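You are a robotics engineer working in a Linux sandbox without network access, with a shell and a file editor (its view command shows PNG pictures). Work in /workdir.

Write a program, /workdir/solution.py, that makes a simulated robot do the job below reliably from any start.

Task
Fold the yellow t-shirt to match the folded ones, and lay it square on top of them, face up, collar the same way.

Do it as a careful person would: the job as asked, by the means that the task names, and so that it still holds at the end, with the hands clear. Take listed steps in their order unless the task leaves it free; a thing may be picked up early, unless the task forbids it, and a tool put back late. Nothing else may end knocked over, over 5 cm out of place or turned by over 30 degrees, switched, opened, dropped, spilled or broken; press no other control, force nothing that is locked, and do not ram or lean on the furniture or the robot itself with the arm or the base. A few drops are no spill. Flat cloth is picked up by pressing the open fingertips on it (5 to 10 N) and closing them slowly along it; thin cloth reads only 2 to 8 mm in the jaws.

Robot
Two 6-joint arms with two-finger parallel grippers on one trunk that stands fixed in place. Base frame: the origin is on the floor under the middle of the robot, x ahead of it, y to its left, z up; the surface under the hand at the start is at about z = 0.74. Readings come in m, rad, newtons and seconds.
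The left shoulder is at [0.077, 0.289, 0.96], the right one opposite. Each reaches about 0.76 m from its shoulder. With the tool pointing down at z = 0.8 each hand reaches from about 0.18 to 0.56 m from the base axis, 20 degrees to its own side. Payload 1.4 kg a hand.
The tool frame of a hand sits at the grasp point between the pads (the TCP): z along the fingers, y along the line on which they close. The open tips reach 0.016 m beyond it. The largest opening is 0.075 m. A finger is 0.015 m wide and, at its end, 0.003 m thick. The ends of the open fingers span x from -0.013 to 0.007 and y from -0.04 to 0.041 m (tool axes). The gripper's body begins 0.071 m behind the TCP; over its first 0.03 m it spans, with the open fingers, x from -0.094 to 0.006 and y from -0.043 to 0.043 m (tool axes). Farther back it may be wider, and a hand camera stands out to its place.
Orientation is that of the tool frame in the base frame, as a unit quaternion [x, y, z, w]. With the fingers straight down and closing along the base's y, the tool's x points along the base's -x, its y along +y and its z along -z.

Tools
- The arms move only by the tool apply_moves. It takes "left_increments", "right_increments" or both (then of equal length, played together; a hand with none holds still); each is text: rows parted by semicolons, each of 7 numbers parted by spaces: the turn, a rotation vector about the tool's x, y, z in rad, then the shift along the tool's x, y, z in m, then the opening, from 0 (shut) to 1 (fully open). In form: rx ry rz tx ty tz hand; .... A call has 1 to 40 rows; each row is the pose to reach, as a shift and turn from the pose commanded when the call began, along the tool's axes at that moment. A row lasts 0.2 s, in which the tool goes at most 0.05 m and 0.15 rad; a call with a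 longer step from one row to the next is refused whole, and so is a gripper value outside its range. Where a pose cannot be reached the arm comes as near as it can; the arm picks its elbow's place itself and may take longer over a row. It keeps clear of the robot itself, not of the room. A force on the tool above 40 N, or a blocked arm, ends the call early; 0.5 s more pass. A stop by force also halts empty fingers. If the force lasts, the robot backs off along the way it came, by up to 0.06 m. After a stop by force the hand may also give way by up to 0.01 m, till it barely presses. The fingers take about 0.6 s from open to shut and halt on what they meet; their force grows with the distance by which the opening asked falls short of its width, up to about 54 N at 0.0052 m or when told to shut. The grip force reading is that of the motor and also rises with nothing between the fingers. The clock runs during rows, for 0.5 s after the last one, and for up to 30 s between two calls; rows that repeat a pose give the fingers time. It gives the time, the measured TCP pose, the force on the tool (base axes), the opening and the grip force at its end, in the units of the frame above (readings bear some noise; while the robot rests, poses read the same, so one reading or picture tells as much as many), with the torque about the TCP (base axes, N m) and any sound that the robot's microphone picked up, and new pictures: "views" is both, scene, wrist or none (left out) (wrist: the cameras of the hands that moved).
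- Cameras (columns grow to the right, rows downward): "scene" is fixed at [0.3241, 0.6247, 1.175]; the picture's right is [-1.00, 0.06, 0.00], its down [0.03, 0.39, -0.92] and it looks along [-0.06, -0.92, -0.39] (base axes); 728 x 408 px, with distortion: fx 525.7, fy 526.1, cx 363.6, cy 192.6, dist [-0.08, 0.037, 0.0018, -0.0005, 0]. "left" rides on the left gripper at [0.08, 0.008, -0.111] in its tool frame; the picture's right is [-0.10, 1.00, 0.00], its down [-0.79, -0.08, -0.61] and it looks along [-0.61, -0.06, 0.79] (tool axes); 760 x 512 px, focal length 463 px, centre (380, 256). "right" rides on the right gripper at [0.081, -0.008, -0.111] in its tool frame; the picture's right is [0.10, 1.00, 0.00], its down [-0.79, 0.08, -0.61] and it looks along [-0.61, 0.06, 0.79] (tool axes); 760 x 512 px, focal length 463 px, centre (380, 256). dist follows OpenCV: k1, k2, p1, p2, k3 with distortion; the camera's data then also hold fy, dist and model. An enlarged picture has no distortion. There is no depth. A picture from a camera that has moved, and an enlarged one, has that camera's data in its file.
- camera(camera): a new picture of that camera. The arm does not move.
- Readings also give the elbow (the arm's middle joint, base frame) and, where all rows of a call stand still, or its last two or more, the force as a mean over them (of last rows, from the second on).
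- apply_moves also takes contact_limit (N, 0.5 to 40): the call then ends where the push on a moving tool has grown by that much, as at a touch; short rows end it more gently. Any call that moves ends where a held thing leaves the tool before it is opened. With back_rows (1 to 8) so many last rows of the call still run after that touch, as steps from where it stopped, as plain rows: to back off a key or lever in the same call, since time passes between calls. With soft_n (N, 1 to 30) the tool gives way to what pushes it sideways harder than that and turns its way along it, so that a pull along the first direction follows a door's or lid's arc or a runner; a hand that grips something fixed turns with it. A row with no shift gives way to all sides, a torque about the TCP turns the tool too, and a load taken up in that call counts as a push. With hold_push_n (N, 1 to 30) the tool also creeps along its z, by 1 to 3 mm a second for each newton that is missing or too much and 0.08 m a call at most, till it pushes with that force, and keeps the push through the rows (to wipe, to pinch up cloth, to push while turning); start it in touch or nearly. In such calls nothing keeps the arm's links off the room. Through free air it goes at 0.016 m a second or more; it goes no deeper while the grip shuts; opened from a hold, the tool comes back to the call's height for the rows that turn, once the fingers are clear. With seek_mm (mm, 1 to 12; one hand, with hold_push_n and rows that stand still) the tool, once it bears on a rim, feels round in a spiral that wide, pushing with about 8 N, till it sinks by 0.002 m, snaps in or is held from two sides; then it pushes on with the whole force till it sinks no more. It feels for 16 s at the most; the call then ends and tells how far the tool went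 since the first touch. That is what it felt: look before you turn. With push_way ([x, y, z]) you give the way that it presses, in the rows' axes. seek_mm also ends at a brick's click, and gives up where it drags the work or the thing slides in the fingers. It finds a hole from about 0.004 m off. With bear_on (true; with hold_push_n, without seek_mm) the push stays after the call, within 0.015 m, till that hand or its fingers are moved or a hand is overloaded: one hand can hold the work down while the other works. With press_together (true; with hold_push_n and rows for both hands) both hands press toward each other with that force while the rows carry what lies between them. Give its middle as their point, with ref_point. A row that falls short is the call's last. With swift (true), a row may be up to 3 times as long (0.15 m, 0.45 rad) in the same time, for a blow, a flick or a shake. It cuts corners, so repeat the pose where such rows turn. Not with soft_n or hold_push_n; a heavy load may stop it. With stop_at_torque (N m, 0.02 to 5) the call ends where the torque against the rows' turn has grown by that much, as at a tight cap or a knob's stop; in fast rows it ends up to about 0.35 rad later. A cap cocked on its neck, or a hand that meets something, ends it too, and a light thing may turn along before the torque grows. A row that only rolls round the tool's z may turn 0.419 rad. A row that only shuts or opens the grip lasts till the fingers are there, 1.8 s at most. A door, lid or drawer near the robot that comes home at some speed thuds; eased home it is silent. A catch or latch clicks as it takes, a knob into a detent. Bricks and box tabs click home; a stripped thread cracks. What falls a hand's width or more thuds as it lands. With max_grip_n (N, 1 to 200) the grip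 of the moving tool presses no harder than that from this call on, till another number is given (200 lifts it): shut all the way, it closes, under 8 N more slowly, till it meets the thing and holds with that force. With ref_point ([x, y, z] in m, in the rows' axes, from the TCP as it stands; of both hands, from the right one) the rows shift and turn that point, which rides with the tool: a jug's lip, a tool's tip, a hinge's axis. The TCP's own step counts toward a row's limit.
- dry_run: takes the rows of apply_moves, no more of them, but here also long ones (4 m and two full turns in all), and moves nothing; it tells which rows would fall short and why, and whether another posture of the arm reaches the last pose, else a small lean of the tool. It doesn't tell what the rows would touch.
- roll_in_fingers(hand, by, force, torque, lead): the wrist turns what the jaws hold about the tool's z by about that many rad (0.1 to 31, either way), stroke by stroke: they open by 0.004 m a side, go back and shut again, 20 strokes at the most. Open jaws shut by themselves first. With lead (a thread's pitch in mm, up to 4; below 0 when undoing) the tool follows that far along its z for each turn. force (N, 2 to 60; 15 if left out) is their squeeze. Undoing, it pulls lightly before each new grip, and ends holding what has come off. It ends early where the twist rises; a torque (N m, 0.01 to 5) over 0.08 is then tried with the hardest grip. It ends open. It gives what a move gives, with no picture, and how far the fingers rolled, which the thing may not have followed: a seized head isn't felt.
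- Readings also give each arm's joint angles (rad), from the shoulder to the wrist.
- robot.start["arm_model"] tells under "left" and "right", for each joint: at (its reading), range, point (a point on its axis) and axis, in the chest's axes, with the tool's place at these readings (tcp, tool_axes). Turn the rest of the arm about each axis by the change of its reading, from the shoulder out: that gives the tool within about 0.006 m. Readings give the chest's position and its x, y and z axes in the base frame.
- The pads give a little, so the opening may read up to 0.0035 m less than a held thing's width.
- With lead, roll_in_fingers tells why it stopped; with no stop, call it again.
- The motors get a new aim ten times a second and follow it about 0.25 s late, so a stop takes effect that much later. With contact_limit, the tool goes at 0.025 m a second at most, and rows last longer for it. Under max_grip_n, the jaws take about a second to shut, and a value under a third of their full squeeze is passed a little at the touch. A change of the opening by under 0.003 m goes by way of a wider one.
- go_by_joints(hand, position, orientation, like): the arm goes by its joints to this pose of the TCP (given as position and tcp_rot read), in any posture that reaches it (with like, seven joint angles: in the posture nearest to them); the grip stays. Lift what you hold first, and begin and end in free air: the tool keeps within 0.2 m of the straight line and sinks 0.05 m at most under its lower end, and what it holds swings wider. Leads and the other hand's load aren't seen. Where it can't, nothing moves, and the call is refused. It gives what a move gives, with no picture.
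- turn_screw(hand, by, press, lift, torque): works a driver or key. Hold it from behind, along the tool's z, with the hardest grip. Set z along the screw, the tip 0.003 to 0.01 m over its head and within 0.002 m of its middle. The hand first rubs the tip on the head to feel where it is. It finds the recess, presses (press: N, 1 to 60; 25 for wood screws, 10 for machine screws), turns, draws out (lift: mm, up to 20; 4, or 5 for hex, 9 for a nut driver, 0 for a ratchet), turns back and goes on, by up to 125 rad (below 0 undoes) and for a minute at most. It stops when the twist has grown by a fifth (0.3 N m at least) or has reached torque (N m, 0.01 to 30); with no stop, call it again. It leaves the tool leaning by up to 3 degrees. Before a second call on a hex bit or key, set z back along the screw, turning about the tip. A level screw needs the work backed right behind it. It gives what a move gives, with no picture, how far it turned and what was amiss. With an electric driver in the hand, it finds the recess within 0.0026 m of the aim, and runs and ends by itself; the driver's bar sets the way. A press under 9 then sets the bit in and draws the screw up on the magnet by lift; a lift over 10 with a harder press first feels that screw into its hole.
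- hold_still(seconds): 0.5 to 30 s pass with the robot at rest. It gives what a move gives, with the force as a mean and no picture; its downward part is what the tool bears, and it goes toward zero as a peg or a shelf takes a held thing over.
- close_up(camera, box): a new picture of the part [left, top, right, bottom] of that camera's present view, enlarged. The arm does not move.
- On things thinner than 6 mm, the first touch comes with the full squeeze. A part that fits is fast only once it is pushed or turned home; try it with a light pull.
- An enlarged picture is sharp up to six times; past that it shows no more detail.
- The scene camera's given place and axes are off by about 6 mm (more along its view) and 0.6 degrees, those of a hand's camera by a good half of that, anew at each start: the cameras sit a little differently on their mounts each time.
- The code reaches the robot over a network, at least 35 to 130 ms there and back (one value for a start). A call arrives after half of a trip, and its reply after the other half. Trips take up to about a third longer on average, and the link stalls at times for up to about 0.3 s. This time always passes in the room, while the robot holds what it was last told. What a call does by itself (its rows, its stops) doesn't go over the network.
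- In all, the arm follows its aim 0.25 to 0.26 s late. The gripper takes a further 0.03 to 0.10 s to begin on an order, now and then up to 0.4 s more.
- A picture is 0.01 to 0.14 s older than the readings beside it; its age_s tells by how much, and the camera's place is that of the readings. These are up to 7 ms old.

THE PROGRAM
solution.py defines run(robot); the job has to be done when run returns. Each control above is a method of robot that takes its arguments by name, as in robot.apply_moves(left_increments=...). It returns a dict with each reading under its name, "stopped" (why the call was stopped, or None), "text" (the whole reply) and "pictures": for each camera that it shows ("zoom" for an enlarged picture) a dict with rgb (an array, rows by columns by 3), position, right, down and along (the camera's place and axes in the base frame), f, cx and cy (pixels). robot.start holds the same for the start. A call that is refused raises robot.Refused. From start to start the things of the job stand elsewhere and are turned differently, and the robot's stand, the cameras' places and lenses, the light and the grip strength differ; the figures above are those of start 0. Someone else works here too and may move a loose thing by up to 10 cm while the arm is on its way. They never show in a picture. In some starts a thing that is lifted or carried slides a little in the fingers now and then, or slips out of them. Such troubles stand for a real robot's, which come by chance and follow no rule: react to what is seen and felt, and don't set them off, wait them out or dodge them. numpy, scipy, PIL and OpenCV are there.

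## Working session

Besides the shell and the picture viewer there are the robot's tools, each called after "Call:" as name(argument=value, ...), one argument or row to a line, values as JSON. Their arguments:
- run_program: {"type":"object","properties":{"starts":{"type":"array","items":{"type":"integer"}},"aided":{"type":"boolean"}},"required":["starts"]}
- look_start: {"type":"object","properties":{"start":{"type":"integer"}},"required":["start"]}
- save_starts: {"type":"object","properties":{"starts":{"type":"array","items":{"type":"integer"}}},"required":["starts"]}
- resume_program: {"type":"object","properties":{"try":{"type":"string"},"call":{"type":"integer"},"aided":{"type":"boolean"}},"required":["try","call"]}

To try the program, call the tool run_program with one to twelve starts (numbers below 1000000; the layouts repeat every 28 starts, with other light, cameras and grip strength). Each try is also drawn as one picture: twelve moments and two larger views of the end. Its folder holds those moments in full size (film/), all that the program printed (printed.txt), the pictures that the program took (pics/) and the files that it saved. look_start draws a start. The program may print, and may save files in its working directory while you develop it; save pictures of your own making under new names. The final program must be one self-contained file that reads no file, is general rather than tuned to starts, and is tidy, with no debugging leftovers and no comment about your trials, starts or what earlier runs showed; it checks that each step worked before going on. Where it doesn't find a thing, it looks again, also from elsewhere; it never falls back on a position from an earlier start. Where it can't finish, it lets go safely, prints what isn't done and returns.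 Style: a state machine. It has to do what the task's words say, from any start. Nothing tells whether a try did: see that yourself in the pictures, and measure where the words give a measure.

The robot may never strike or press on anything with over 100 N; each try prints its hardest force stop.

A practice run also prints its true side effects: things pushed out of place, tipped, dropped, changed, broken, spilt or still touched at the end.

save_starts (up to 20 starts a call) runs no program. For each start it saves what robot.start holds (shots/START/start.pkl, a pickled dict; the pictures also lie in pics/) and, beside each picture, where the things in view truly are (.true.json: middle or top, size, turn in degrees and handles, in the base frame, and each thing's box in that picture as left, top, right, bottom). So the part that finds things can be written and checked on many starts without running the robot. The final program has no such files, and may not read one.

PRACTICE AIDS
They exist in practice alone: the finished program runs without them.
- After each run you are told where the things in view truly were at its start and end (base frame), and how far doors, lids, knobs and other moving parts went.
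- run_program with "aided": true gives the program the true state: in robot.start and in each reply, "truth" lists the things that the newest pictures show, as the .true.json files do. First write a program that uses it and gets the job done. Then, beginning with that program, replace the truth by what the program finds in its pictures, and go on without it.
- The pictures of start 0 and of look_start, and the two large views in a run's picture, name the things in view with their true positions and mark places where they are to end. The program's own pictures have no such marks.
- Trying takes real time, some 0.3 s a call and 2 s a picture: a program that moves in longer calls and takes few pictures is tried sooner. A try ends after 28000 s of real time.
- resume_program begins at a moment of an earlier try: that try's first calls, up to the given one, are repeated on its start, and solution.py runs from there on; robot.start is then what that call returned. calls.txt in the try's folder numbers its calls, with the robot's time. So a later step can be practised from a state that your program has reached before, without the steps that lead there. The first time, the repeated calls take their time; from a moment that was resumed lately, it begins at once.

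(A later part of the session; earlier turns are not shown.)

```bash
cd /workdir && cat src/a_geometry.py src/b_arms.py src/d_motion.py
```

```text
"""Fold the yellow t-shirt and lay it on the stack of folded ones.

The hand cameras find the shirt and calibrate both arms on its outline. Both
hands lift it and lay it down with its sides folded under, as a strip. The left
hand lifts the strip by its middle, which halves it, and lays it on the stack.
The cloth is measured after every step, and what is seen decides the next state.
"""
from collections import Counter, namedtuple
from contextlib import suppress

import cv2
import numpy as np
from scipy.optimize import least_squares
from scipy.spatial.transform import Rotation

TABLE = 0.74
STACK_TOP = TABLE + 0.042
SIDES = {"left": 1, "right": -1}

# The flat shirt's outline: metres from the middle of its hem, along and across it.
HALF_SHIRT = np.array([(0, 0.1665), (0.263, 0.1665), (0.2485, 0.2042), (0.341, 0.2626),
                       (0.395, 0.168), (0.436, 0.066), (0.445, 0.052), (0.4325, 0.024)])
SHIRT = np.vstack([HALF_SHIRT, HALF_SHIRT[::-1] * (1, -1)])


class Mishap(Exception):
    """A step did not go as it should."""


class Unseen(Mishap):
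    """A thing is not in the pictures."""


class Blocked(Mishap):
    """The robot would not follow a planned move."""


# ---------------------------------------------------------------- geometry

class Patch(namedtuple("Patch", "x y heading length width", defaults=(0.0, 0.0))):
    """A place on the table; its heading (rad) points the way the collar does."""

    @property
    def axes(self):
        c, s = np.cos(self.heading), np.sin(self.heading)
        return np.array([[c, s], [-s, c]])

    def at(self, along, across=0.0):
        return np.array([self.x, self.y]) + np.array([along, across]) @ self.axes

    def moved(self, along, across=0.0):
        return Patch(*self.at(along, across), *self[2:])

    def local(self, points):
        return (np.asarray(points) - (self.x, self.y)) @ self.axes.T

    def beyond(self, points):
        """How far the points lie outside the patch, along and across it."""
        return np.abs(self.local(points)) - (self.length / 2, self.width / 2)

    def covers(self, point):
        return self.beyond(point).max() < 0

    def outline(self):
        return np.array([(-1, 1), (1, 1), (1, -1), (-1, -1)]) * (self.length / 2, self.width / 2)

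    def grid(self, step):
        ticks = [np.arange(-span / 2, span / 2, step) for span in (self.length, self.width)]
        return np.stack(np.meshgrid(*ticks, indexing="ij"), -1) @ self.axes + self.at(0)


def outline_distance(points, polygon):
    """Signed distance from each point to the polygon's edge."""
    edges = np.roll(polygon, -1, axis=0) - polygon
    offsets = points[..., None, :] - polygon
    share = np.clip((offsets * edges).sum(-1) / (edges ** 2).sum(-1), 0, 1)
    gaps = np.linalg.norm(offsets - share[..., None] * edges, axis=-1)
    signs = np.sign(offsets[..., 1] * edges[:, 0] - offsets[..., 0] * edges[:, 1])
    return np.take_along_axis(gaps * signs, gaps.argmin(-1)[..., None], -1)[..., 0]


def wrap(angle):
    return (angle + np.pi) % (2 * np.pi) - np.pi


def turn(axis, angle):
    """Rotation matrices about the x (0), y (1) or z (2) axis."""
    i, j = (axis + 1) % 3, (axis + 2) % 3
    matrix = np.zeros(np.shape(angle) + (3, 3))
    matrix[..., axis, axis] = 1
    matrix[..., i, i] = matrix[..., j, j] = np.cos(angle)
    matrix[..., j, i] = np.sin(angle)
    matrix[..., i, j] = -np.sin(angle)
    return matrix


def minimise(residuals, guess, **options):
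    """Least squares for a function that takes many trial vectors at once."""
    nudges = 1e-5 * np.eye(len(guess))

    def jacobian(x):
        values = residuals(np.vstack([x, x + nudges]))
        return (values[1:] - values[0]).T / 1e-5

    return least_squares(lambda x: residuals(x[None])[0], guess, jacobian, **options)


# ---------------------------------------------------------------- arm model

JOINT_LOW = np.array([-2.45, -1.42, 0.60, -1.42, 0.35, -1.95])
JOINT_HIGH = np.array([2.45, 1.95, 2.90, 1.42, 2.80, 1.95])
STIFFNESS = np.array([80.0, 80.0, 80.0, 10.0, 10.0, 10.0])
FINGERTIPS = np.array([-0.003, 0, 0.016])
FULL_OPENING = 0.075

# Balls that cover an arm: frame of the chain, place in that frame, radius. The fingers are last.
BALLS = np.array([
    (1, 0, 0, 0.066, 0.035), (1, 0, 0, 0.132, 0.035), (1, 0, 0, 0.198, 0.035), (2, 0, 0, 0, 0.06),
    (2, 0.04, 0, 0.047, 0.035), (2, 0.09, 0, 0.05, 0.035), (2, 0.14, 0, 0.054, 0.035),
    (2, 0.19, 0, 0.057, 0.035), (3, 0, 0, 0, 0.04), (3, 0, 0, -0.074, 0.04),
    (3, 0.045, 0, -0.074, 0.04), (6, -0.044, 0, -0.125, 0.04), (6, -0.044, 0, -0.08, 0.035),
    (6, 0.04, 0, -0.115, 0.01), (6, 0.081, 0, -0.126, 0.023),
    (6, -0.087, 0.047, -0.06, 0.019), (6, -0.087, -0.047, -0.06, 0.019),
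    (6, 0, 0.054, -0.058, 0.014), (6, 0, -0.054, -0.058, 0.014),
    (6, 0, 0.044, -0.031, 0.014), (6, 0, -0.044, -0.031, 0.014),
    (6, 0, 0.037, 0.008, 0.01), (6, 0, -0.037, 0.008, 0.01)])
# The robot's platform and arm mounts, each with its lowest and highest point. The platform
# counts as higher than it is, since a pressing hand is aimed below where it stands.
BODY = ((Patch(0.035, 0.0, 0.0, 0.25, 0.87), 0.80, 0.885),
        (Patch(0.06, 0.3, 0.0, 0.124, 0.11), 0.85, 1.0),
        (Patch(0.06, -0.3, 0.0, 0.124, 0.11), 0.85, 1.0))

# A hand's pose is its fingertips' x, y, z, its yaw (0: the jaws close along y), its tilt
# about the closing line, and that line's slope. These say how much each may give.
TRAVEL = np.array([0.006, 0.006, 0.004, 0.15, 0.25, 0.25])
CARRY = np.array([0.001, 0.001, 0.001, 0.15, 0.25, 0.25])
PINCH = np.array([0.001, 0.001, 0.001, 0.15, 0.25, 0.01])


def chain(side, joints):
    """Origins and axes of the six joints' frames and, last, of the tool."""
    links = (((0.06, 0.3 * side, 0.96), 2, -side, 0), ((0.02, 0, 0), 1, 1, 0),
             ((0, 0, 0.264), 1, 1, np.pi / 2), ((0.245, 0, 0.06), 1, 1, np.pi / 2),
             ((0, 0, -0.074), 0, side, np.pi / 2), ((0, 0, 0), 2, side, 0))
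    origin = np.zeros(joints.shape[:-1] + (3,))
    axes, origins, frames = np.eye(3), [], []
    for index, (shift, axis, sign, zero) in enumerate(links):
        origin = origin + axes @ shift
        axes = axes @ turn(axis, sign * (joints[..., index] - zero))
        origins.append(origin)
        frames.append(axes)
    frames.append(axes * (-1, 1, -1))
    origins.append(origin + frames[-1] @ (0.044, 0, 0.1663))
    return np.stack(origins, -2), np.stack(frames, -3)


def tool(side, joints):
    origins, frames = chain(side, joints)
    return origins[..., -1, :], frames[..., -1, :, :]


def balls(side, joints):
    origins, frames = chain(side, joints)
    link = BALLS[:, 0].astype(int)
    return origins[..., link, :] + (frames[..., link, :, :] * BALLS[:, None, 1:4]).sum(-1)


class Arm:
    """One arm: where it was told to be, and how its readings differ from the truth."""

    def __init__(self, name, readings):
        self.name, self.side = name, SIDES[name]
        self.errors = np.zeros(12)
        self.aim = self.joints(readings)

    def joints(self, readings):
        return np.array(readings[self.name + "_joint angles"])[[0, 1, 3, 4, 5, 6]]

    def pose(self, joints):
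        point, axes = tool(self.side, joints + self.errors[:6])
        angles = (np.arctan2(-axes[..., 0, 1], axes[..., 1, 1]),
                  np.arctan2(-axes[..., 2, 0], -axes[..., 2, 2]), np.arcsin(axes[..., 2, 1]))
        return np.concatenate([point + axes @ FINGERTIPS, np.stack(angles, -1)], -1)

    def lean(self, joints, force):
        """The change of aim that makes the soft joints press down with this force."""
        heights = self.pose(np.vstack([joints, joints + 1e-5 * np.eye(6)]))[:, 2]
        return -force * (heights[1:] - heights[0]) / 1e-5 / STIFFNESS


def box_distance(points, patch, low, high):
    """Distance from points to an upright box that stands on the patch."""
    flat = patch.beyond(points[..., :2])
    rise = np.maximum(points[..., 2:] - high, low - points[..., 2:])
    return np.linalg.norm(np.maximum(np.concatenate([flat, rise], -1), 0), axis=-1)


def hand_at(point, height, yaw, tilt=0.0, slope=0.0):
    return np.array([point[0], point[1], height, yaw, tilt, slope])


class Planner:
    """Finds postures that bring the fingertips where they are wanted with the arms clear."""

    def __init__(self, arms):
        self.arms = arms
        self.stack, self.wall, self.spare = None, np.inf, 0.0

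    def crowding(self, joints):
        """By how much the arms come too near each other, the robot or the room (m)."""
        radius = BALLS[:, 4]
        left, right = (balls(side, joints[name]) for name, side in SIDES.items())
        apart = np.linalg.norm(left[..., None, :] - right[..., None, :, :], axis=-1)
        lacks = [0.05 + self.spare + radius - (apart - radius).min(-1)]
        for arm, read in zip(self.arms.values(), (left, right)):
            true = balls(arm.side, joints[arm.name] + arm.errors[:6])
            room = np.min([box_distance(read, *part) for part in BODY], axis=0)
            lacks.append((0.01 + self.spare + radius - room)[..., 8:])
            lacks.append((true[..., 0] + radius - self.wall)[..., 8:])
            lacks.append((TABLE + 0.015 + radius - true[..., 2])[..., :-4])
            if self.stack:
                room = box_distance(true, self.stack, TABLE, STACK_TOP)
                lacks.append((0.015 + radius - room)[..., :-4])
        return np.maximum(np.concatenate(lacks, -1), 0)

    def posture(self, before, goals, give):
        """Joint angles, near those before, for the hands' goal poses."""
        names = list(goals)

        def residuals(trials):
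            joints = {name: np.tile(angles, (len(trials), 1)) for name, angles in before.items()}
            joints.update(zip(names, np.split(trials, len(names), axis=1)))
            terms = [self.crowding(joints) / 0.002]
            for name in names:
                error = self.arms[name].pose(joints[name]) - goals[name]
                error[:, 3] = wrap(error[:, 3])
                terms += [error / give, (joints[name] - before[name]) / 0.6]
            return np.concatenate(terms, axis=1)

        low, high = np.tile(JOINT_LOW, len(names)), np.tile(JOINT_HIGH, len(names))
        guess = np.clip(np.concatenate([before[name] for name in names]), low + 1e-4, high - 1e-4)
        best = minimise(residuals, guess, bounds=(low, high), ftol=1e-3, max_nfev=30).x
        return {**before, **dict(zip(names, np.split(best, len(names))))}

    def path(self, start, waypoints, give, stride):
        """Postures along straight lines through the waypoints, each {hand: pose}."""
        postures = [start]
        last = {name: self.arms[name].pose(start[name]) for name in waypoints[0]}
        limit = np.array([stride] * 3 + [0.12] * 3)
        for goals in waypoints:
            span = max(np.linalg.norm((goals[name] - last[name]) / limit) for name in goals)
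            for share in np.linspace(0, 1, int(span) + 2)[1:]:
                between = {name: last[name] + share * (goals[name] - last[name]) for name in goals}
                postures.append(self.posture(postures[-1], between, give))
            last = goals
        return postures[1:]


# ---------------------------------------------------------------- motion

PRESS = 7.0
FRICTION = 2.5
SQUEEZE = 45
# Openings of the shut jaws: on any cloth, on the shirt's front and back together, at the most.
LEAST_HOLD, FULL_HOLD, MOST_HOLD = 0.001, 0.0021, 0.02
MOST_ROWS = 40


def raised(goals, height):
    return {name: pose + (0, 0, height, 0, 0, 0) for name, pose in goals.items()}


def replanned(move):
    """Plan a move anew, with more room to spare, as long as the robot finds it blocked."""
    def attempt(hands, *args, **options):
        for hands.planner.spare in (0.0, 0.008, 0.016, 0.03):
            try:
                return move(hands, *args, **options)
            except Blocked:
                continue
        raise Mishap("there is no clear way for the arms")
    return attempt


class Hands:
    """Moves both arms, and keeps track of what they were told."""

    def __init__(self, robot):
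        self.robot, self.readings = robot, robot.start
        self.arms = {name: Arm(name, robot.start) for name in SIDES}
        self.planner = Planner(self.arms)

    def aims(self):
        return {name: arm.aim for name, arm in self.arms.items()}

    def pose(self, name):
        arm = self.arms[name]
        return arm.pose(arm.joints(self.readings))

    def lags(self):
        """How far friction holds each joint short of its aim."""
        return {name: arm.aim - arm.joints(self.readings) for name, arm in self.arms.items()}

    def views(self):
        pictures = self.readings.get("pictures") or {}
        return [View(arm, self.readings, pictures[name])
                for name, arm in self.arms.items() if name in pictures]

    def play(self, names, steps, **options):
        """Run steps of (posture, opening), cut into rows and calls of an allowed size."""
        rows, before = [], self.aims()
        for posture, opening in steps:
            count = 1 + int(max(self.row_size(name, before, posture) for name in names))
            for share in np.linspace(0, 1, count + 1)[1:]:
                rows.append(({name: before[name] + share * (posture[name] - before[name])
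                              for name in names}, opening))
            before = posture
        samples = rows[::-(1 + len(rows) // MOST_ROWS)][::-1]
        if "fall short" in self.robot.dry_run(**self.increments(names, samples))["text"]:
            raise Blocked()
        while rows:
            batch, rows = rows[:MOST_ROWS], rows[MOST_ROWS:]
            self.call(names, batch, **({} if rows else options))

    def row_size(self, name, before, after):
        (p0, axes0), (p1, axes1) = (tool(SIDES[name], posture[name]) for posture in (before, after))
        return max(np.linalg.norm(p1 - p0) / 0.047,
                   Rotation.from_matrix(axes0.T @ axes1).magnitude() / 0.14)

    def increments(self, names, rows):
        """The rows as the robot takes them: from the present aim, in the tool's axes."""
        texts = {}
        for name in names:
            origin, axes = tool(SIDES[name], self.arms[name].aim)
            points, frames = tool(SIDES[name], np.array([posture[name] for posture, _ in rows]))
            table = np.column_stack([Rotation.from_matrix(axes.T @ frames).as_rotvec(),
                                     (points - origin) @ axes,
                                     [opening / FULL_OPENING for _, opening in rows]])
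            texts[name + "_increments"] = "; ".join(" ".join(f"{value:.5f}" for value in row)
                                                    for row in table)
        return texts

    def call(self, names, rows, views="none", **options):
        self.readings = self.robot.apply_moves(**self.increments(names, rows), views=views,
                                               **options)
        trouble = self.readings["stopped"]
        if not trouble and "out of reach" in self.readings["text"]:
            trouble = "a pose was out of reach"
        for name in names:
            arm = self.arms[name]
            arm.aim = arm.joints(self.readings) if trouble else rows[-1][0][name]
        if trouble:
            raise Mishap(trouble)

    @replanned
    def travel(self, goals, opening=FULL_OPENING, look=False):
        """Move the empty hands through free air; with look, return their views."""
        path = self.planner.path(self.aims(), [goals], TRAVEL, 0.04)
        steps = [(posture, opening) for posture in path + path[-1:] * 2]
        self.play(list(goals), steps, views="wrist" if look else "none")
        return self.views() if look else []

    def holds(self, name, least=LEAST_HOLD):
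        return least < self.readings[name + "_gripper_width"] < MOST_HOLD

    def pinch(self, goals, opening, thickness):
        """Pinch up the cloth at the goals; a hand that misses a layer tries again, harder."""
        held, missed = self.aims(), goals
        for force in (PRESS, PRESS + 1.5, PRESS + 3):
            held.update(self.press_and_close(missed, opening, thickness, force))
            missed = {name: goals[name] for name in goals if not self.holds(name, FULL_HOLD)}
            if not missed:
                break
        if not all(self.holds(name) for name in goals):
            raise Mishap("the fingers do not catch the cloth")
        return held

    @replanned
    def press_and_close(self, goals, opening, thickness, force):
        """Press the open fingertips on the cloth and close them along it; gives their postures."""
        names = list(goals)
        down = self.planner.path(self.aims(), [raised(goals, thickness + 0.015)], PINCH, 0.025)
        self.play(names, [(posture, opening) for posture in down])
        down = self.planner.path(self.aims(), [goals], PINCH, 0.012)
        for name in names:
            if np.linalg.norm((self.arms[name].pose(down[-1][name]) - goals[name])[:3]) > 0.02:
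                raise Mishap(f"the {name} hand does not reach the cloth")
        lags, pushes = self.lags(), dict.fromkeys(names, force)

        def pressing(posture, share):
            return {name: posture[name] + lags[name]
                    + self.arms[name].lean(posture[name], share * pushes[name]) for name in names}

        steps = [(pressing(posture, 0), opening) for posture in down]
        self.play(names, steps + [(pressing(down[-1], share), opening) for share in (0.5, 1)])
        for _ in range(2):
            lacks = {name: force + FRICTION - self.readings[name + "_force"][2] for name in names}
            if max(lacks.values()) > 2:
                pushes = {name: pushes[name] + np.clip(lacks[name], 0, 6) for name in names}
                self.play(names, [(pressing(down[-1], 1), opening)])
        self.play(names, [(pressing(down[-1], 1 + 0.04 * (row % 2)), max(0, opening - 0.01 * row))
                          for row in range(1, int(opening / 0.01) + 4)], max_grip_n=200)
        self.call(names, [(self.aims(), 0)], max_grip_n=SQUEEZE)
        return {name: down[-1][name] for name in names}

    @replanned
    def carry(self, start, waypoints):
        """Move the pinched cloth through the waypoints."""
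        names = list(waypoints[0])
        path = self.planner.path(start, waypoints, CARRY, 0.03)
        self.play(names, [(posture, 0) for posture in [start] + path])
        if not all(self.holds(name) for name in names):
            raise Mishap("the cloth slipped out of the fingers")

    @replanned
    def let_go(self, names, opening):
        """Make up for the joints' lag, open the fingers and rise."""
        lags, here = self.lags(), self.aims()
        exact = {name: here[name] + lags[name] for name in names}
        goals = raised({name: self.arms[name].pose(here[name]) for name in names}, 0.09)
        steps = [(exact, 0), (exact, 0), (exact, opening)]
        steps += [(posture, opening) for posture in self.planner.path(here, [goals], CARRY, 0.03)]
        self.play(names, steps)

    def withdraw(self):
        """Put down what is held, let go and rise; then set the aims anew, as a stop shifts them."""
        def at_height(name, low, high):
            pose = self.pose(name)
            pose[2] = np.clip(pose[2], low, high)
            return pose

        held = {name: at_height(name, TABLE + 0.02, STACK_TOP + 0.03)
                for name in SIDES if self.holds(name)}
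        if held:
            with suppress(Mishap):
                self.carry(self.aims(), [held])
        self.call(list(SIDES), [(self.aims(), FULL_OPENING)])
        self.travel({name: at_height(name, 0.92, 1.0) for name in SIDES})
        for name, arm in self.arms.items():
            point, axes = tool(arm.side, arm.aim)
            self.readings = self.robot.go_by_joints(
                hand=name, position=point.tolist(), like=np.insert(arm.aim, 2, 0).tolist(),
                orientation=Rotation.from_matrix(axes).as_quat().tolist())
```

```bash
cd /workdir && cat src/c_vision.py; cat dev/build.sh; cat dev/hooks.py
```

```text
# ---------------------------------------------------------------- vision

HIDDEN, BARE, YELLOW, TEAL = range(4)
NAMES = {YELLOW: "shirt", TEAL: "stack"}
CELL = 0.002
GRID = Patch(0.47, 0.1, 0.0, 0.78, 1.2).grid(CELL)
# Spread of an arm's errors: six joint offsets, then its camera's shift and turn.
ERROR_SPREAD = np.array([0.015, 0.025, 0.035, 0.045, 0.04, 0.04] + [0.003] * 3 + [0.007] * 3)


def grow(mask, size):
    return cv2.dilate(mask.astype(np.uint8), np.ones((size, size), np.uint8)) > 0


def shrink(mask, size):
    return ~grow(~mask, size)


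def sort_colours(rgb):
    """Label each pixel; the grey gripper at the picture's foot serves as the white balance."""
    tints = -np.diff(np.log(cv2.GaussianBlur(rgb.astype(np.float32), (3, 3), 0) + 2))
    gripper = (np.abs(tints - 0.045) < 0.2).all(-1) & (rgb.max(-1) < 140)
    gripper[:-100] = False
    if gripper.any():
        tints -= np.median(tints[gripper], axis=0)
    red, green = np.moveaxis(tints, -1, 0)
    labels = np.full(red.shape, BARE, np.uint8)
    for label, mask in ((YELLOW, (green - red > 0.3) & (np.abs(red) < 0.28) & (green > 0.33)),
                        (TEAL, red < -0.22)):
        labels[shrink(grow(grow(shrink(mask, 3), 3), 9), 9)] = label
    grey = (np.abs(red) < 0.105 + 0.13 * green) & (np.abs(green - 0.15) < 0.31)
    labels[grow(shrink(grey, 5), 13)] = HIDDEN
    return labels


class View:
    """One picture of a hand's camera, with the posture that it was taken in."""

    def __init__(self, arm, readings, picture):
        self.arm, self.joints = arm, arm.joints(readings)
        self.rgb, self.labels = picture["rgb"], sort_colours(picture["rgb"])
        self.focal, self.centre = picture["f"], np.array([picture["cx"], picture["cy"]]) - 0.5
        point, axes = tool(arm.side, self.joints)
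        self.place = axes.T @ (np.array(picture["position"]) - point)
        self.axes = axes.T @ np.array([picture["right"], picture["down"], picture["along"]]).T

    def camera(self, errors):
        """The camera's true place and axes, given the arm's errors."""
        point, axes = tool(self.arm.side, self.joints + errors[..., :6])
        place = point + (axes @ (self.place + errors[..., 6:9])[..., None])[..., 0]
        return place, axes @ Rotation.from_rotvec(errors[..., 9:]).as_matrix() @ self.axes

    def edge_rays(self, colour, count=120):
        """Rays through the border between this colour and the bare table."""
        border = (self.labels == colour) & grow(self.labels == BARE, 3)
        pixels = np.argwhere(border)[:, ::-1]
        pixels = pixels[np.random.default_rng(0).permutation(len(pixels))[:count]]
        return np.column_stack([(pixels - self.centre) / self.focal, np.ones(len(pixels))])

    def sample(self, image, points, height):
        """The image's values at points of a level plane; zero where the sight is glancing."""
        place, axes = self.camera(self.arm.errors)
        seen = (points - place[:2]) @ axes[:2] + (height - place[2]) * axes[2]
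        pixels = seen[..., :2] / np.maximum(seen[..., 2:], 1e-3) * self.focal + self.centre
        pixels[np.linalg.norm(points - place[:2], axis=-1) > 1.3 * (place[2] - height)] = -5
        pixels = np.clip(pixels, -5, 5000).astype(np.float32)
        return cv2.remap(image, pixels[..., 0], pixels[..., 1], cv2.INTER_NEAREST, borderValue=0)

    def markings(self, patch, height):
        """The dark lines on the yellow cloth in the patch, from above, a pixel to the mm."""
        shade = np.log(cv2.GaussianBlur(self.rgb[..., :2].sum(-1, np.float32), (0, 0), 0.8) + 4)
        lines = cv2.morphologyEx(shade, cv2.MORPH_BLACKHAT, np.ones((7, 7), np.uint8))
        lines = np.minimum(lines, 0.12) * shrink(self.labels == YELLOW, 7)
        plan = self.sample(lines, patch.grid(0.001), height)
        return cv2.GaussianBlur(plan, (0, 0), 1.8) - cv2.GaussianBlur(plan, (0, 0), 7)


def chest_print(views, shirt):
    """The print and the collar's edge, from the view that shows them best."""
    chest = Patch(*shirt.at(0.305), shirt.heading, 0.11, 0.11)

    def merit(view):
        shown = view.sample(view.labels, chest.grid(CELL), TABLE) == YELLOW
        distance = np.linalg.norm(view.camera(view.arm.errors)[0][:2] - chest.at(0))
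        return shown.mean() - 0.3 * distance

    return max(views, key=merit).markings(chest, TABLE + 0.004)


def likeness(pattern, views, patch, height):
    """How well the pattern shows on the patch, upright and undistorted: 1 at best."""
    squares = [Patch(*patch.at(0), patch.heading + twist, 0.22, 0.22)
               for twist in np.radians(range(-15, 16, 5))]
    return max(cv2.matchTemplate(view.markings(square, height), pattern, cv2.TM_CCOEFF_NORMED).max()
               for view in views for square in squares)


class Footprint:
    """What several views agree on as the ground plan of a coloured thing."""

    def __init__(self, views, colour, height, heading=0.0):
        self.views, self.colour, self.height = views, colour, height
        found, self.free = self.overlay(views)
        contours = cv2.findContours(found.astype(np.uint8), cv2.RETR_EXTERNAL,
                                    cv2.CHAIN_APPROX_NONE)[0]
        contour = max(contours, key=cv2.contourArea, default=None)
        if contour is None or cv2.contourArea(contour) * CELL ** 2 < 0.001:
            raise Unseen(f"the {NAMES[colour]} is not in view")
        self.mask = cv2.fillPoly(np.zeros(found.shape, np.uint8), [contour], 1) > 0
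        rows, columns = contour[:, 0, ::-1].T
        real = grow(self.free, 5)[rows, columns]
        self.edge, self.whole = GRID[rows, columns][real], real.mean() > 0.85
        middle = Patch(*GRID[self.mask].mean(0), heading)
        self.patch = Patch(*middle[:3], *middle.local(GRID[self.mask]).std(0) * 12 ** 0.5)
        if self.whole:
            self.patch = self.fit(self.patch)[0]

    def overlay(self, views):
        """The cells where the thing is seen, and those where it is seen not to be."""
        plans = np.array([view.sample(view.labels, GRID, self.height) for view in views])
        free = ~np.isin(plans, (self.colour, YELLOW, HIDDEN)).all(0)
        return grow(shrink((plans == self.colour).any(0) & ~free, 3), 3), free

    def fit(self, guess, outline=None):
        """Lay the outline, else a rectangle of any size, on the edge; the patch and its misfit."""
        def gaps(numbers):
            patch = Patch(*numbers, *guess[len(numbers):])
            return outline_distance(patch.local(self.edge),
                                    patch.outline() if outline is None else outline)

        if len(self.edge) < 20:
            raise Unseen(f"the edge of the {NAMES[self.colour]} is not in view")
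        numbers = np.array(guess if outline is None else guess[:3])
        for scale in (0.02, 0.004):
            best = least_squares(gaps, numbers, loss="soft_l1", f_scale=scale, x_scale=0.01)
            numbers = best.x
        return Patch(*numbers, *guess[len(numbers):]), best.cost

    def as_shirt(self):
        """The middle of the flat shirt's hem, with the way that its collar points."""
        guesses = [Patch(*self.patch.at(0), heading).moved(-0.24) for heading in (-0.7, 0, 0.7)]
        return min((self.fit(guess, SHIRT) for guess in guesses), key=lambda fit: fit[1])[0]

    def overhang(self):
        """The area that sticks out of the rectangle."""
        return (self.patch.beyond(GRID[self.mask]).max(-1) > 0.012).sum() * CELL ** 2

    def middle_at(self, along):
        """How far across the patch the thing's middle lies at this place along it."""
        points = self.patch.local(GRID[self.mask])
        return points[np.abs(points[:, 0] - along) < 0.06, 1].mean()

    def has_moved(self, views):
        """Whether later views show the thing elsewhere."""
        found, free = self.overlay(views)
        changed = (free & shrink(self.mask, 17)) | (found & self.free & ~grow(self.mask, 17))
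        return changed.sum() * CELL ** 2 > 0.0015


def calibrate(arms, views, shirt):
    """Fit both arms' errors and the flat shirt's place to its outline in all views."""
    sights = [(view, view.edge_rays(YELLOW)) for view in views]
    sights = [(view, rays) for view, rays in sights if len(rays) > 20]
    slots = {"left": slice(3, 15), "right": slice(15, 27)}

    def misses(trials):
        """Pixels by which the outline misses the edges of each view."""
        result = []
        for view, rays in sights:
            place, axes = view.camera(trials[:, slots[view.arm.name]])
            ways = rays @ axes.transpose(0, 2, 1)
            depth = (TABLE + 0.003 - place[:, 2:]) / np.minimum(ways[..., 2], -0.1)
            points = place[:, None, :2] + ways[..., :2] * depth[..., None] - trials[:, None, :2]
            points = points @ turn(2, trials[:, 2])[:, :2, :2]
            result.append(outline_distance(points, SHIRT) / depth * view.focal)
        return np.concatenate(result, axis=1)

    def residuals(trials, scale):
        miss = misses(trials) / scale
        softened = np.sign(miss) * np.sqrt(np.log1p(miss ** 2))
        return np.concatenate([0.3 * softened, trials[:, 3:] / np.tile(ERROR_SPREAD, 2)], axis=1)

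    if {view.arm.name for view, _ in sights} != set(arms):
        raise Mishap("a hand's camera does not see the shirt")
    numbers = np.concatenate([shirt[:3], np.zeros(24)])
    for scale in (40, 12, 4):
        numbers = minimise(lambda trials: residuals(trials, scale), numbers, x_scale=0.01,
                           ftol=1e-4, max_nfev=25).x
    if np.percentile(np.abs(misses(numbers[None])), 80) > 8:
        raise Mishap("the shirt's outline does not fit")
    for name, arm in arms.items():
        arm.errors = numbers[slots[name]]
    return Patch(*numbers[:3])


#!/bin/bash
# build.sh [variants.py] : dev build ; build.sh final : clean build
cd /workdir
if [ "$1" = final ]; then cat src/[a-z]_*.py > solution.py; else cat src/[a-z]_*.py dev/hooks.py $1 > solution.py; fi
python3 -m py_compile solution.py && wc -l solution.py


# ======== dev hooks
import os, re, pickle, time, traceback
np.set_printoptions(precision=3, suppress=True, linewidth=200)
_m = re.search(r'start(\d+)', os.getcwd()); START = int(_m.group(1)) if _m else 0
_out = open('out.txt', 'w')
def _fmt(a):
    if isinstance(a, Patch): return 'Patch(%.3f %.3f %.1fdeg L%.3f W%.3f)' % (a.x, a.y, np.degrees(a.heading), a.length, a.width)
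    if isinstance(a, (float, np.floating)): return '%.4f' % a
    return str(a)
def note(*a):
    s = ' '.join(_fmt(x) for x in a); _out.write('## ' + s + '\n'); _out.flush()
_REC = []
class _Proxy:
    def __init__(s, r): s._r = r; s.start = r.start; s.Refused = r.Refused; s.n = 0; s.keep(r.start, 'start')
    def keep(s, L, tag):
        d = {k: v for k, v in L.items() if k != 'pictures'}
        d['pictures'] = {c: {k: (cv2.imencode('.png', v)[1] if k == 'rgb' else v) for k, v in p.items()} for c, p in (L.get('pictures') or {}).items()}
        pickle.dump(d, open('r%03d.pkl' % s.n, 'wb'))
        T = L.get('truth')
        if T:
            for t in (T['things'] if isinstance(T, dict) else T):
                if 'orange' not in t['name']: _out.write('   truth %s\n' % {k: v for k, v in t.items() if k in ('centre', 'corners', 'top_z', 'yaw')})
    def __getattr__(s, k):
        f = getattr(s._r, k)
        if k == 'dry_run':
            def d(**kw):
                L = f(**kw)
                if 'fall short' in L['text']: _out.write('   DRY ' + L['text'][:300] + '\n')
                return L
            return d
        def g(**kw):
            t0 = time.time(); L = f(**kw); s.n += 1
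            who = [x.name for x in traceback.extract_stack()[:-1] if x.name not in ('play', 'call', 'run', '_run', 'attempt', '<listcomp>', 'logged', 'pinch', 'take')][-2:]
            _out.write('[%d %s] t=%.1f real=%.0f %s\n' % (s.n, '/'.join(who), L.get('t', -1), time.time() - t0, L.get('stopped') or ''))
            for l in L['text'].split('\n'):
                if not l.startswith(('t:', 'left_', 'right_', 'chest', 'left joints', 'right joints')) and k == 'apply_moves': _out.write('   TEXT ' + l[:250] + '\n')
            if k == 'apply_moves' and _H and who[-1] != 'travel':
                for h in SIDES:
                    if h + '_increments' in kw:
                        a = _H[0].arms[h]; p = a.pose(a.joints(L))
                        _out.write('   %s tip %s ang %s F %s w %.4f gf %.0f\n' % (h[0], p[:3], np.degrees(p[3:]).round(0), np.array(L[h + '_force']).round(1), L[h + '_gripper_width'], L[h + '_grasp_force']))
            s.keep(L, k); _out.flush()
            return L
        return g
_H = []
_hinit = Hands.__init__
def _hi(s, r): _hinit(s, r); _H.append(s)
Hands.__init__ = _hi
_cal = calibrate
def calibrate(arms, views, shirt):
    r = _cal(arms, views, shirt); pickle.dump({n: a.errors for n, a in arms.items()}, open('errors.pkl', 'wb'))
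    note('shirt', r, *[np.r_[np.degrees(a.errors[:6]), a.errors[6:9] * 1000].round(1) for a in arms.values()]); return r
_vinit = View.__init__
def _vi(s, arm, readings, picture): _vinit(s, arm, readings, picture); s.n = getattr(_H[0].robot, 'n', 0)
View.__init__ = _vi
_measure = Job.measure
def logged(s, colour, height, patch, poses):
    f = _measure(s, colour, height, patch, poses); p = f.patch
    kind = 'stack' if colour == TEAL else 'final' if height > STACK_TOP else 'measure'
    if kind == 'final': S = s.stack.patch; p = Patch(*S.local(p.at(0)), p.heading - S.heading, p.length, p.width)
    note(kind, p, 'over %.1f' % (f.overhang() * 1e4), 'calls', sorted({v.n for v in f.views})); return f
Job.measure = logged
_moved = Footprint.has_moved
def _mv(s, views):
    found, free = s.overlay(views); r = _moved(s, views)
    note('moved?', NAMES[s.colour], r, '%.1f %.1f' % ((free & shrink(s.mask, 17)).sum() * 0.04, (found & s.free & ~grow(s.mask, 17)).sum() * 0.04)); return r
Footprint.has_moved = _mv
_like = likeness
def likeness(*a): r = _like(*a); note('likeness', float(r)); return r
_print = print
def print(*a): note('PRINT', *a); _print(*a)
_run = run
def run(robot):
    variant(START)
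    try: _run(_Proxy(robot))
    except Exception: _out.write(traceback.format_exc()); print('EXC', traceback.format_exc()[-300:])
    _out.flush()
def variant(s): pass
```

Call:
run_program(
  starts=[2199,2210,2195,2196,2194,2198,2204,2208,2211,2197,2227,2222],
  aided=true,
)

```text
start 2199: the program ran to its end; ended at 120 s after 64 calls; force stops 0; side effects: none; picture: runs/020_start2199/film.png
truly, at the start (base frame, m): yellow t-shirt middle [0.41, 0.037, 0.742]; folded teal t-shirt middle [0.33, 0.395, 0.771], turned -67.0 degrees; folded orange t-shirt middle [0.338, 0.402, 0.75], turned -70.0 degrees
truly, at the end (base frame, m): yellow t-shirt middle [0.329, 0.393, 0.8]; folded teal t-shirt middle [0.33, 0.395, 0.771], turned -67.0 degrees; folded orange t-shirt middle [0.338, 0.402, 0.75], turned -70.0 degrees
Done: the shirt lies folded on the stack.

start 2210: the program ran to its end; ended at 122 s after 66 calls; force stops 0; side effects: none; picture: runs/020_start2210/film.png
truly, at the start (base frame, m): yellow t-shirt middle [0.411, -0.008, 0.742]; folded teal t-shirt middle [0.335, 0.412, 0.771], turned -97.0 degrees; folded orange t-shirt middle [0.345, 0.408, 0.75], turned -99.0 degrees
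truly, at the end (base frame, m): yellow t-shirt middle [0.33, 0.399, 0.798]; folded teal t-shirt middle [0.335, 0.412, 0.771], turned -97.0 degrees; folded orange t-shirt middle [0.345, 0.408, 0.75], turned -99.0 degrees
Done: the shirt lies folded on the stack.

start 2195: the program ran to its end; ended at 117 s after 66 calls; force stops 0; side effects: none; picture: runs/020_start2195/film.png
truly, at the start (base frame, m): yellow t-shirt middle [0.412, -0.071, 0.742]; folded teal t-shirt middle [0.384, 0.302, 0.771], turned -100.0 degrees; folded orange t-shirt middle [0.394, 0.3, 0.75], turned -102.0 degrees
truly, at the end (base frame, m): yellow t-shirt middle [0.37, 0.298, 0.796]; folded teal t-shirt middle [0.384, 0.302, 0.771], turned -100.0 degrees; folded orange t-shirt middle [0.394, 0.3, 0.75], turned -102.0 degrees
Done: the shirt lies folded on the stack.

start 2196: the program ran to its end; ended at 113 s after 64 calls; force stops 0; side effects: none; picture: runs/020_start2196/film.png
truly, at the start (base frame, m): yellow t-shirt middle [0.418, -0.025, 0.742]; folded teal t-shirt middle [0.397, 0.341, 0.771], turned -77.0 degrees; folded orange t-shirt middle [0.407, 0.353, 0.75], turned -79.0 degrees
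truly, at the end (base frame, m): yellow t-shirt middle [0.389, 0.338, 0.798]; folded teal t-shirt middle [0.397, 0.341, 0.771], turned -77.0 degrees; folded orange t-shirt middle [0.407, 0.353, 0.75], turned -79.0 degrees
Done: the shirt lies folded on the stack.

start 2194: the program ran to its end; ended at 117 s after 66 calls; force stops 0; side effects: none; picture: runs/020_start2194/film.png
truly, at the start (base frame, m): yellow t-shirt middle [0.451, 0.027, 0.742]; folded teal t-shirt middle [0.291, 0.37, 0.771], turned -76.0 degrees; folded orange t-shirt middle [0.301, 0.382, 0.75], turned -79.0 degrees
truly, at the end (base frame, m): yellow t-shirt middle [0.288, 0.371, 0.798]; folded teal t-shirt middle [0.291, 0.37, 0.771], turned -76.0 degrees; folded orange t-shirt middle [0.301, 0.382, 0.75], turned -79.0 degrees
Done: the shirt lies folded on the stack.

start 2198: the program ran to its end; ended at 116 s after 64 calls; force stops 0; side effects: none; picture: runs/020_start2198/film.png
truly, at the start (base frame, m): yellow t-shirt middle [0.476, -0.121, 0.742]; folded teal t-shirt middle [0.349, 0.253, 0.771], turned -83.0 degrees; folded orange t-shirt middle [0.36, 0.262, 0.75], turned -86.0 degrees
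truly, at the end (base frame, m): yellow t-shirt middle [0.338, 0.261, 0.799]; folded teal t-shirt middle [0.349, 0.253, 0.771], turned -83.0 degrees; folded orange t-shirt middle [0.36, 0.262, 0.75], turned -86.0 degrees
Done: the shirt lies folded on the stack.

start 2204: the program ran to its end; ended at 114 s after 64 calls; force stops 0; side effects: none; picture: runs/020_start2204/film.png
truly, at the start (base frame, m): yellow t-shirt middle [0.44, -0.018, 0.742]; folded teal t-shirt middle [0.425, 0.396, 0.771], turned -69.0 degrees; folded orange t-shirt middle [0.433, 0.405, 0.75], turned -72.0 degrees
truly, at the end (base frame, m): yellow t-shirt middle [0.428, 0.402, 0.798]; folded teal t-shirt middle [0.425, 0.396, 0.771], turned -69.0 degrees; folded orange t-shirt middle [0.433, 0.405, 0.75], turned -72.0 degrees
Done: the shirt lies folded on the stack.

start 2208: the program ran to its end; ended at 115 s after 66 calls; force stops 0; side effects: none; picture: runs/020_start2208/film.png
truly, at the start (base frame, m): yellow t-shirt middle [0.488, -0.08, 0.742]; folded teal t-shirt middle [0.478, 0.343, 0.771], turned -89.0 degrees; folded orange t-shirt middle [0.488, 0.347, 0.75], turned -91.0 degrees
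truly, at the end (base frame, m): yellow t-shirt middle [0.467, 0.338, 0.799]; folded teal t-shirt middle [0.478, 0.343, 0.771], turned -89.0 degrees; folded orange t-shirt middle [0.488, 0.347, 0.75], turned -91.0 degrees; door lever middle [0.772, 0.661, 1.021], turned to -0.0 degrees (shut 0.0, open 40.0)
truly, parts that move: door lever turns from 0 (shut) to 40 (open) degrees: -0 at the start, -0 to -0 on the way, -0 at the end
Done: the shirt lies folded on the stack.

start 2211: the program ran to its end; ended at 113 s after 64 calls; force stops 0; side effects: none; picture: runs/020_start2211/film.png
truly, at the start (base frame, m): yellow t-shirt middle [0.524, -0.087, 0.742]; folded teal t-shirt middle [0.465, 0.321, 0.771], turned -89.0 degrees; folded orange t-shirt middle [0.475, 0.324, 0.75], turned -92.0 degrees
truly, at the end (base frame, m): yellow t-shirt middle [0.454, 0.328, 0.8]; folded teal t-shirt middle [0.465, 0.321, 0.771], turned -89.0 degrees; folded orange t-shirt middle [0.475, 0.324, 0.75], turned -92.0 degrees
Done: the shirt lies folded on the stack.

start 2197: the program ran to its end; ended at 119 s after 64 calls; force stops 0; side effects: none; picture: runs/020_start2197/film.png
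truly, at the start (base frame, m): yellow t-shirt middle [0.495, -0.024, 0.742]; folded teal t-shirt middle [0.456, 0.348, 0.771], turned -93.0 degrees; folded orange t-shirt middle [0.466, 0.348, 0.75], turned -96.0 degrees
truly, at the end (base frame, m): yellow t-shirt middle [0.455, 0.348, 0.799]; folded teal t-shirt middle [0.456, 0.348, 0.771], turned -93.0 degrees; folded orange t-shirt middle [0.466, 0.348, 0.75], turned -96.0 degrees
Done: the shirt lies folded on the stack.

start 2227: the program ran to its end; ended at 118 s after 64 calls; force stops 0; side effects: none; picture: runs/020_start2227/film.png
truly, at the start (base frame, m): yellow t-shirt middle [0.41, 0.037, 0.742]; folded teal t-shirt middle [0.33, 0.395, 0.771], turned -67.0 degrees; folded orange t-shirt middle [0.338, 0.402, 0.75], turned -70.0 degrees
truly, at the end (base frame, m): yellow t-shirt middle [0.322, 0.392, 0.798]; folded teal t-shirt middle [0.33, 0.395, 0.771], turned -67.0 degrees; folded orange t-shirt middle [0.338, 0.402, 0.75], turned -70.0 degrees
Done: the shirt lies folded on the stack.

start 2222: the program ran to its end; ended at 112 s after 66 calls; force stops 0; side effects: none; picture: runs/020_start2222/film.png
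truly, at the start (base frame, m): yellow t-shirt middle [0.451, 0.027, 0.742]; folded teal t-shirt middle [0.291, 0.37, 0.771], turned -76.0 degrees; folded orange t-shirt middle [0.301, 0.382, 0.75], turned -79.0 degrees
truly, at the end (base frame, m): yellow t-shirt middle [0.285, 0.369, 0.799]; folded teal t-shirt middle [0.291, 0.37, 0.771], turned -76.0 degrees; folded orange t-shirt middle [0.301, 0.382, 0.75], turned -79.0 degrees
Done: the shirt lies folded on the stack.
```

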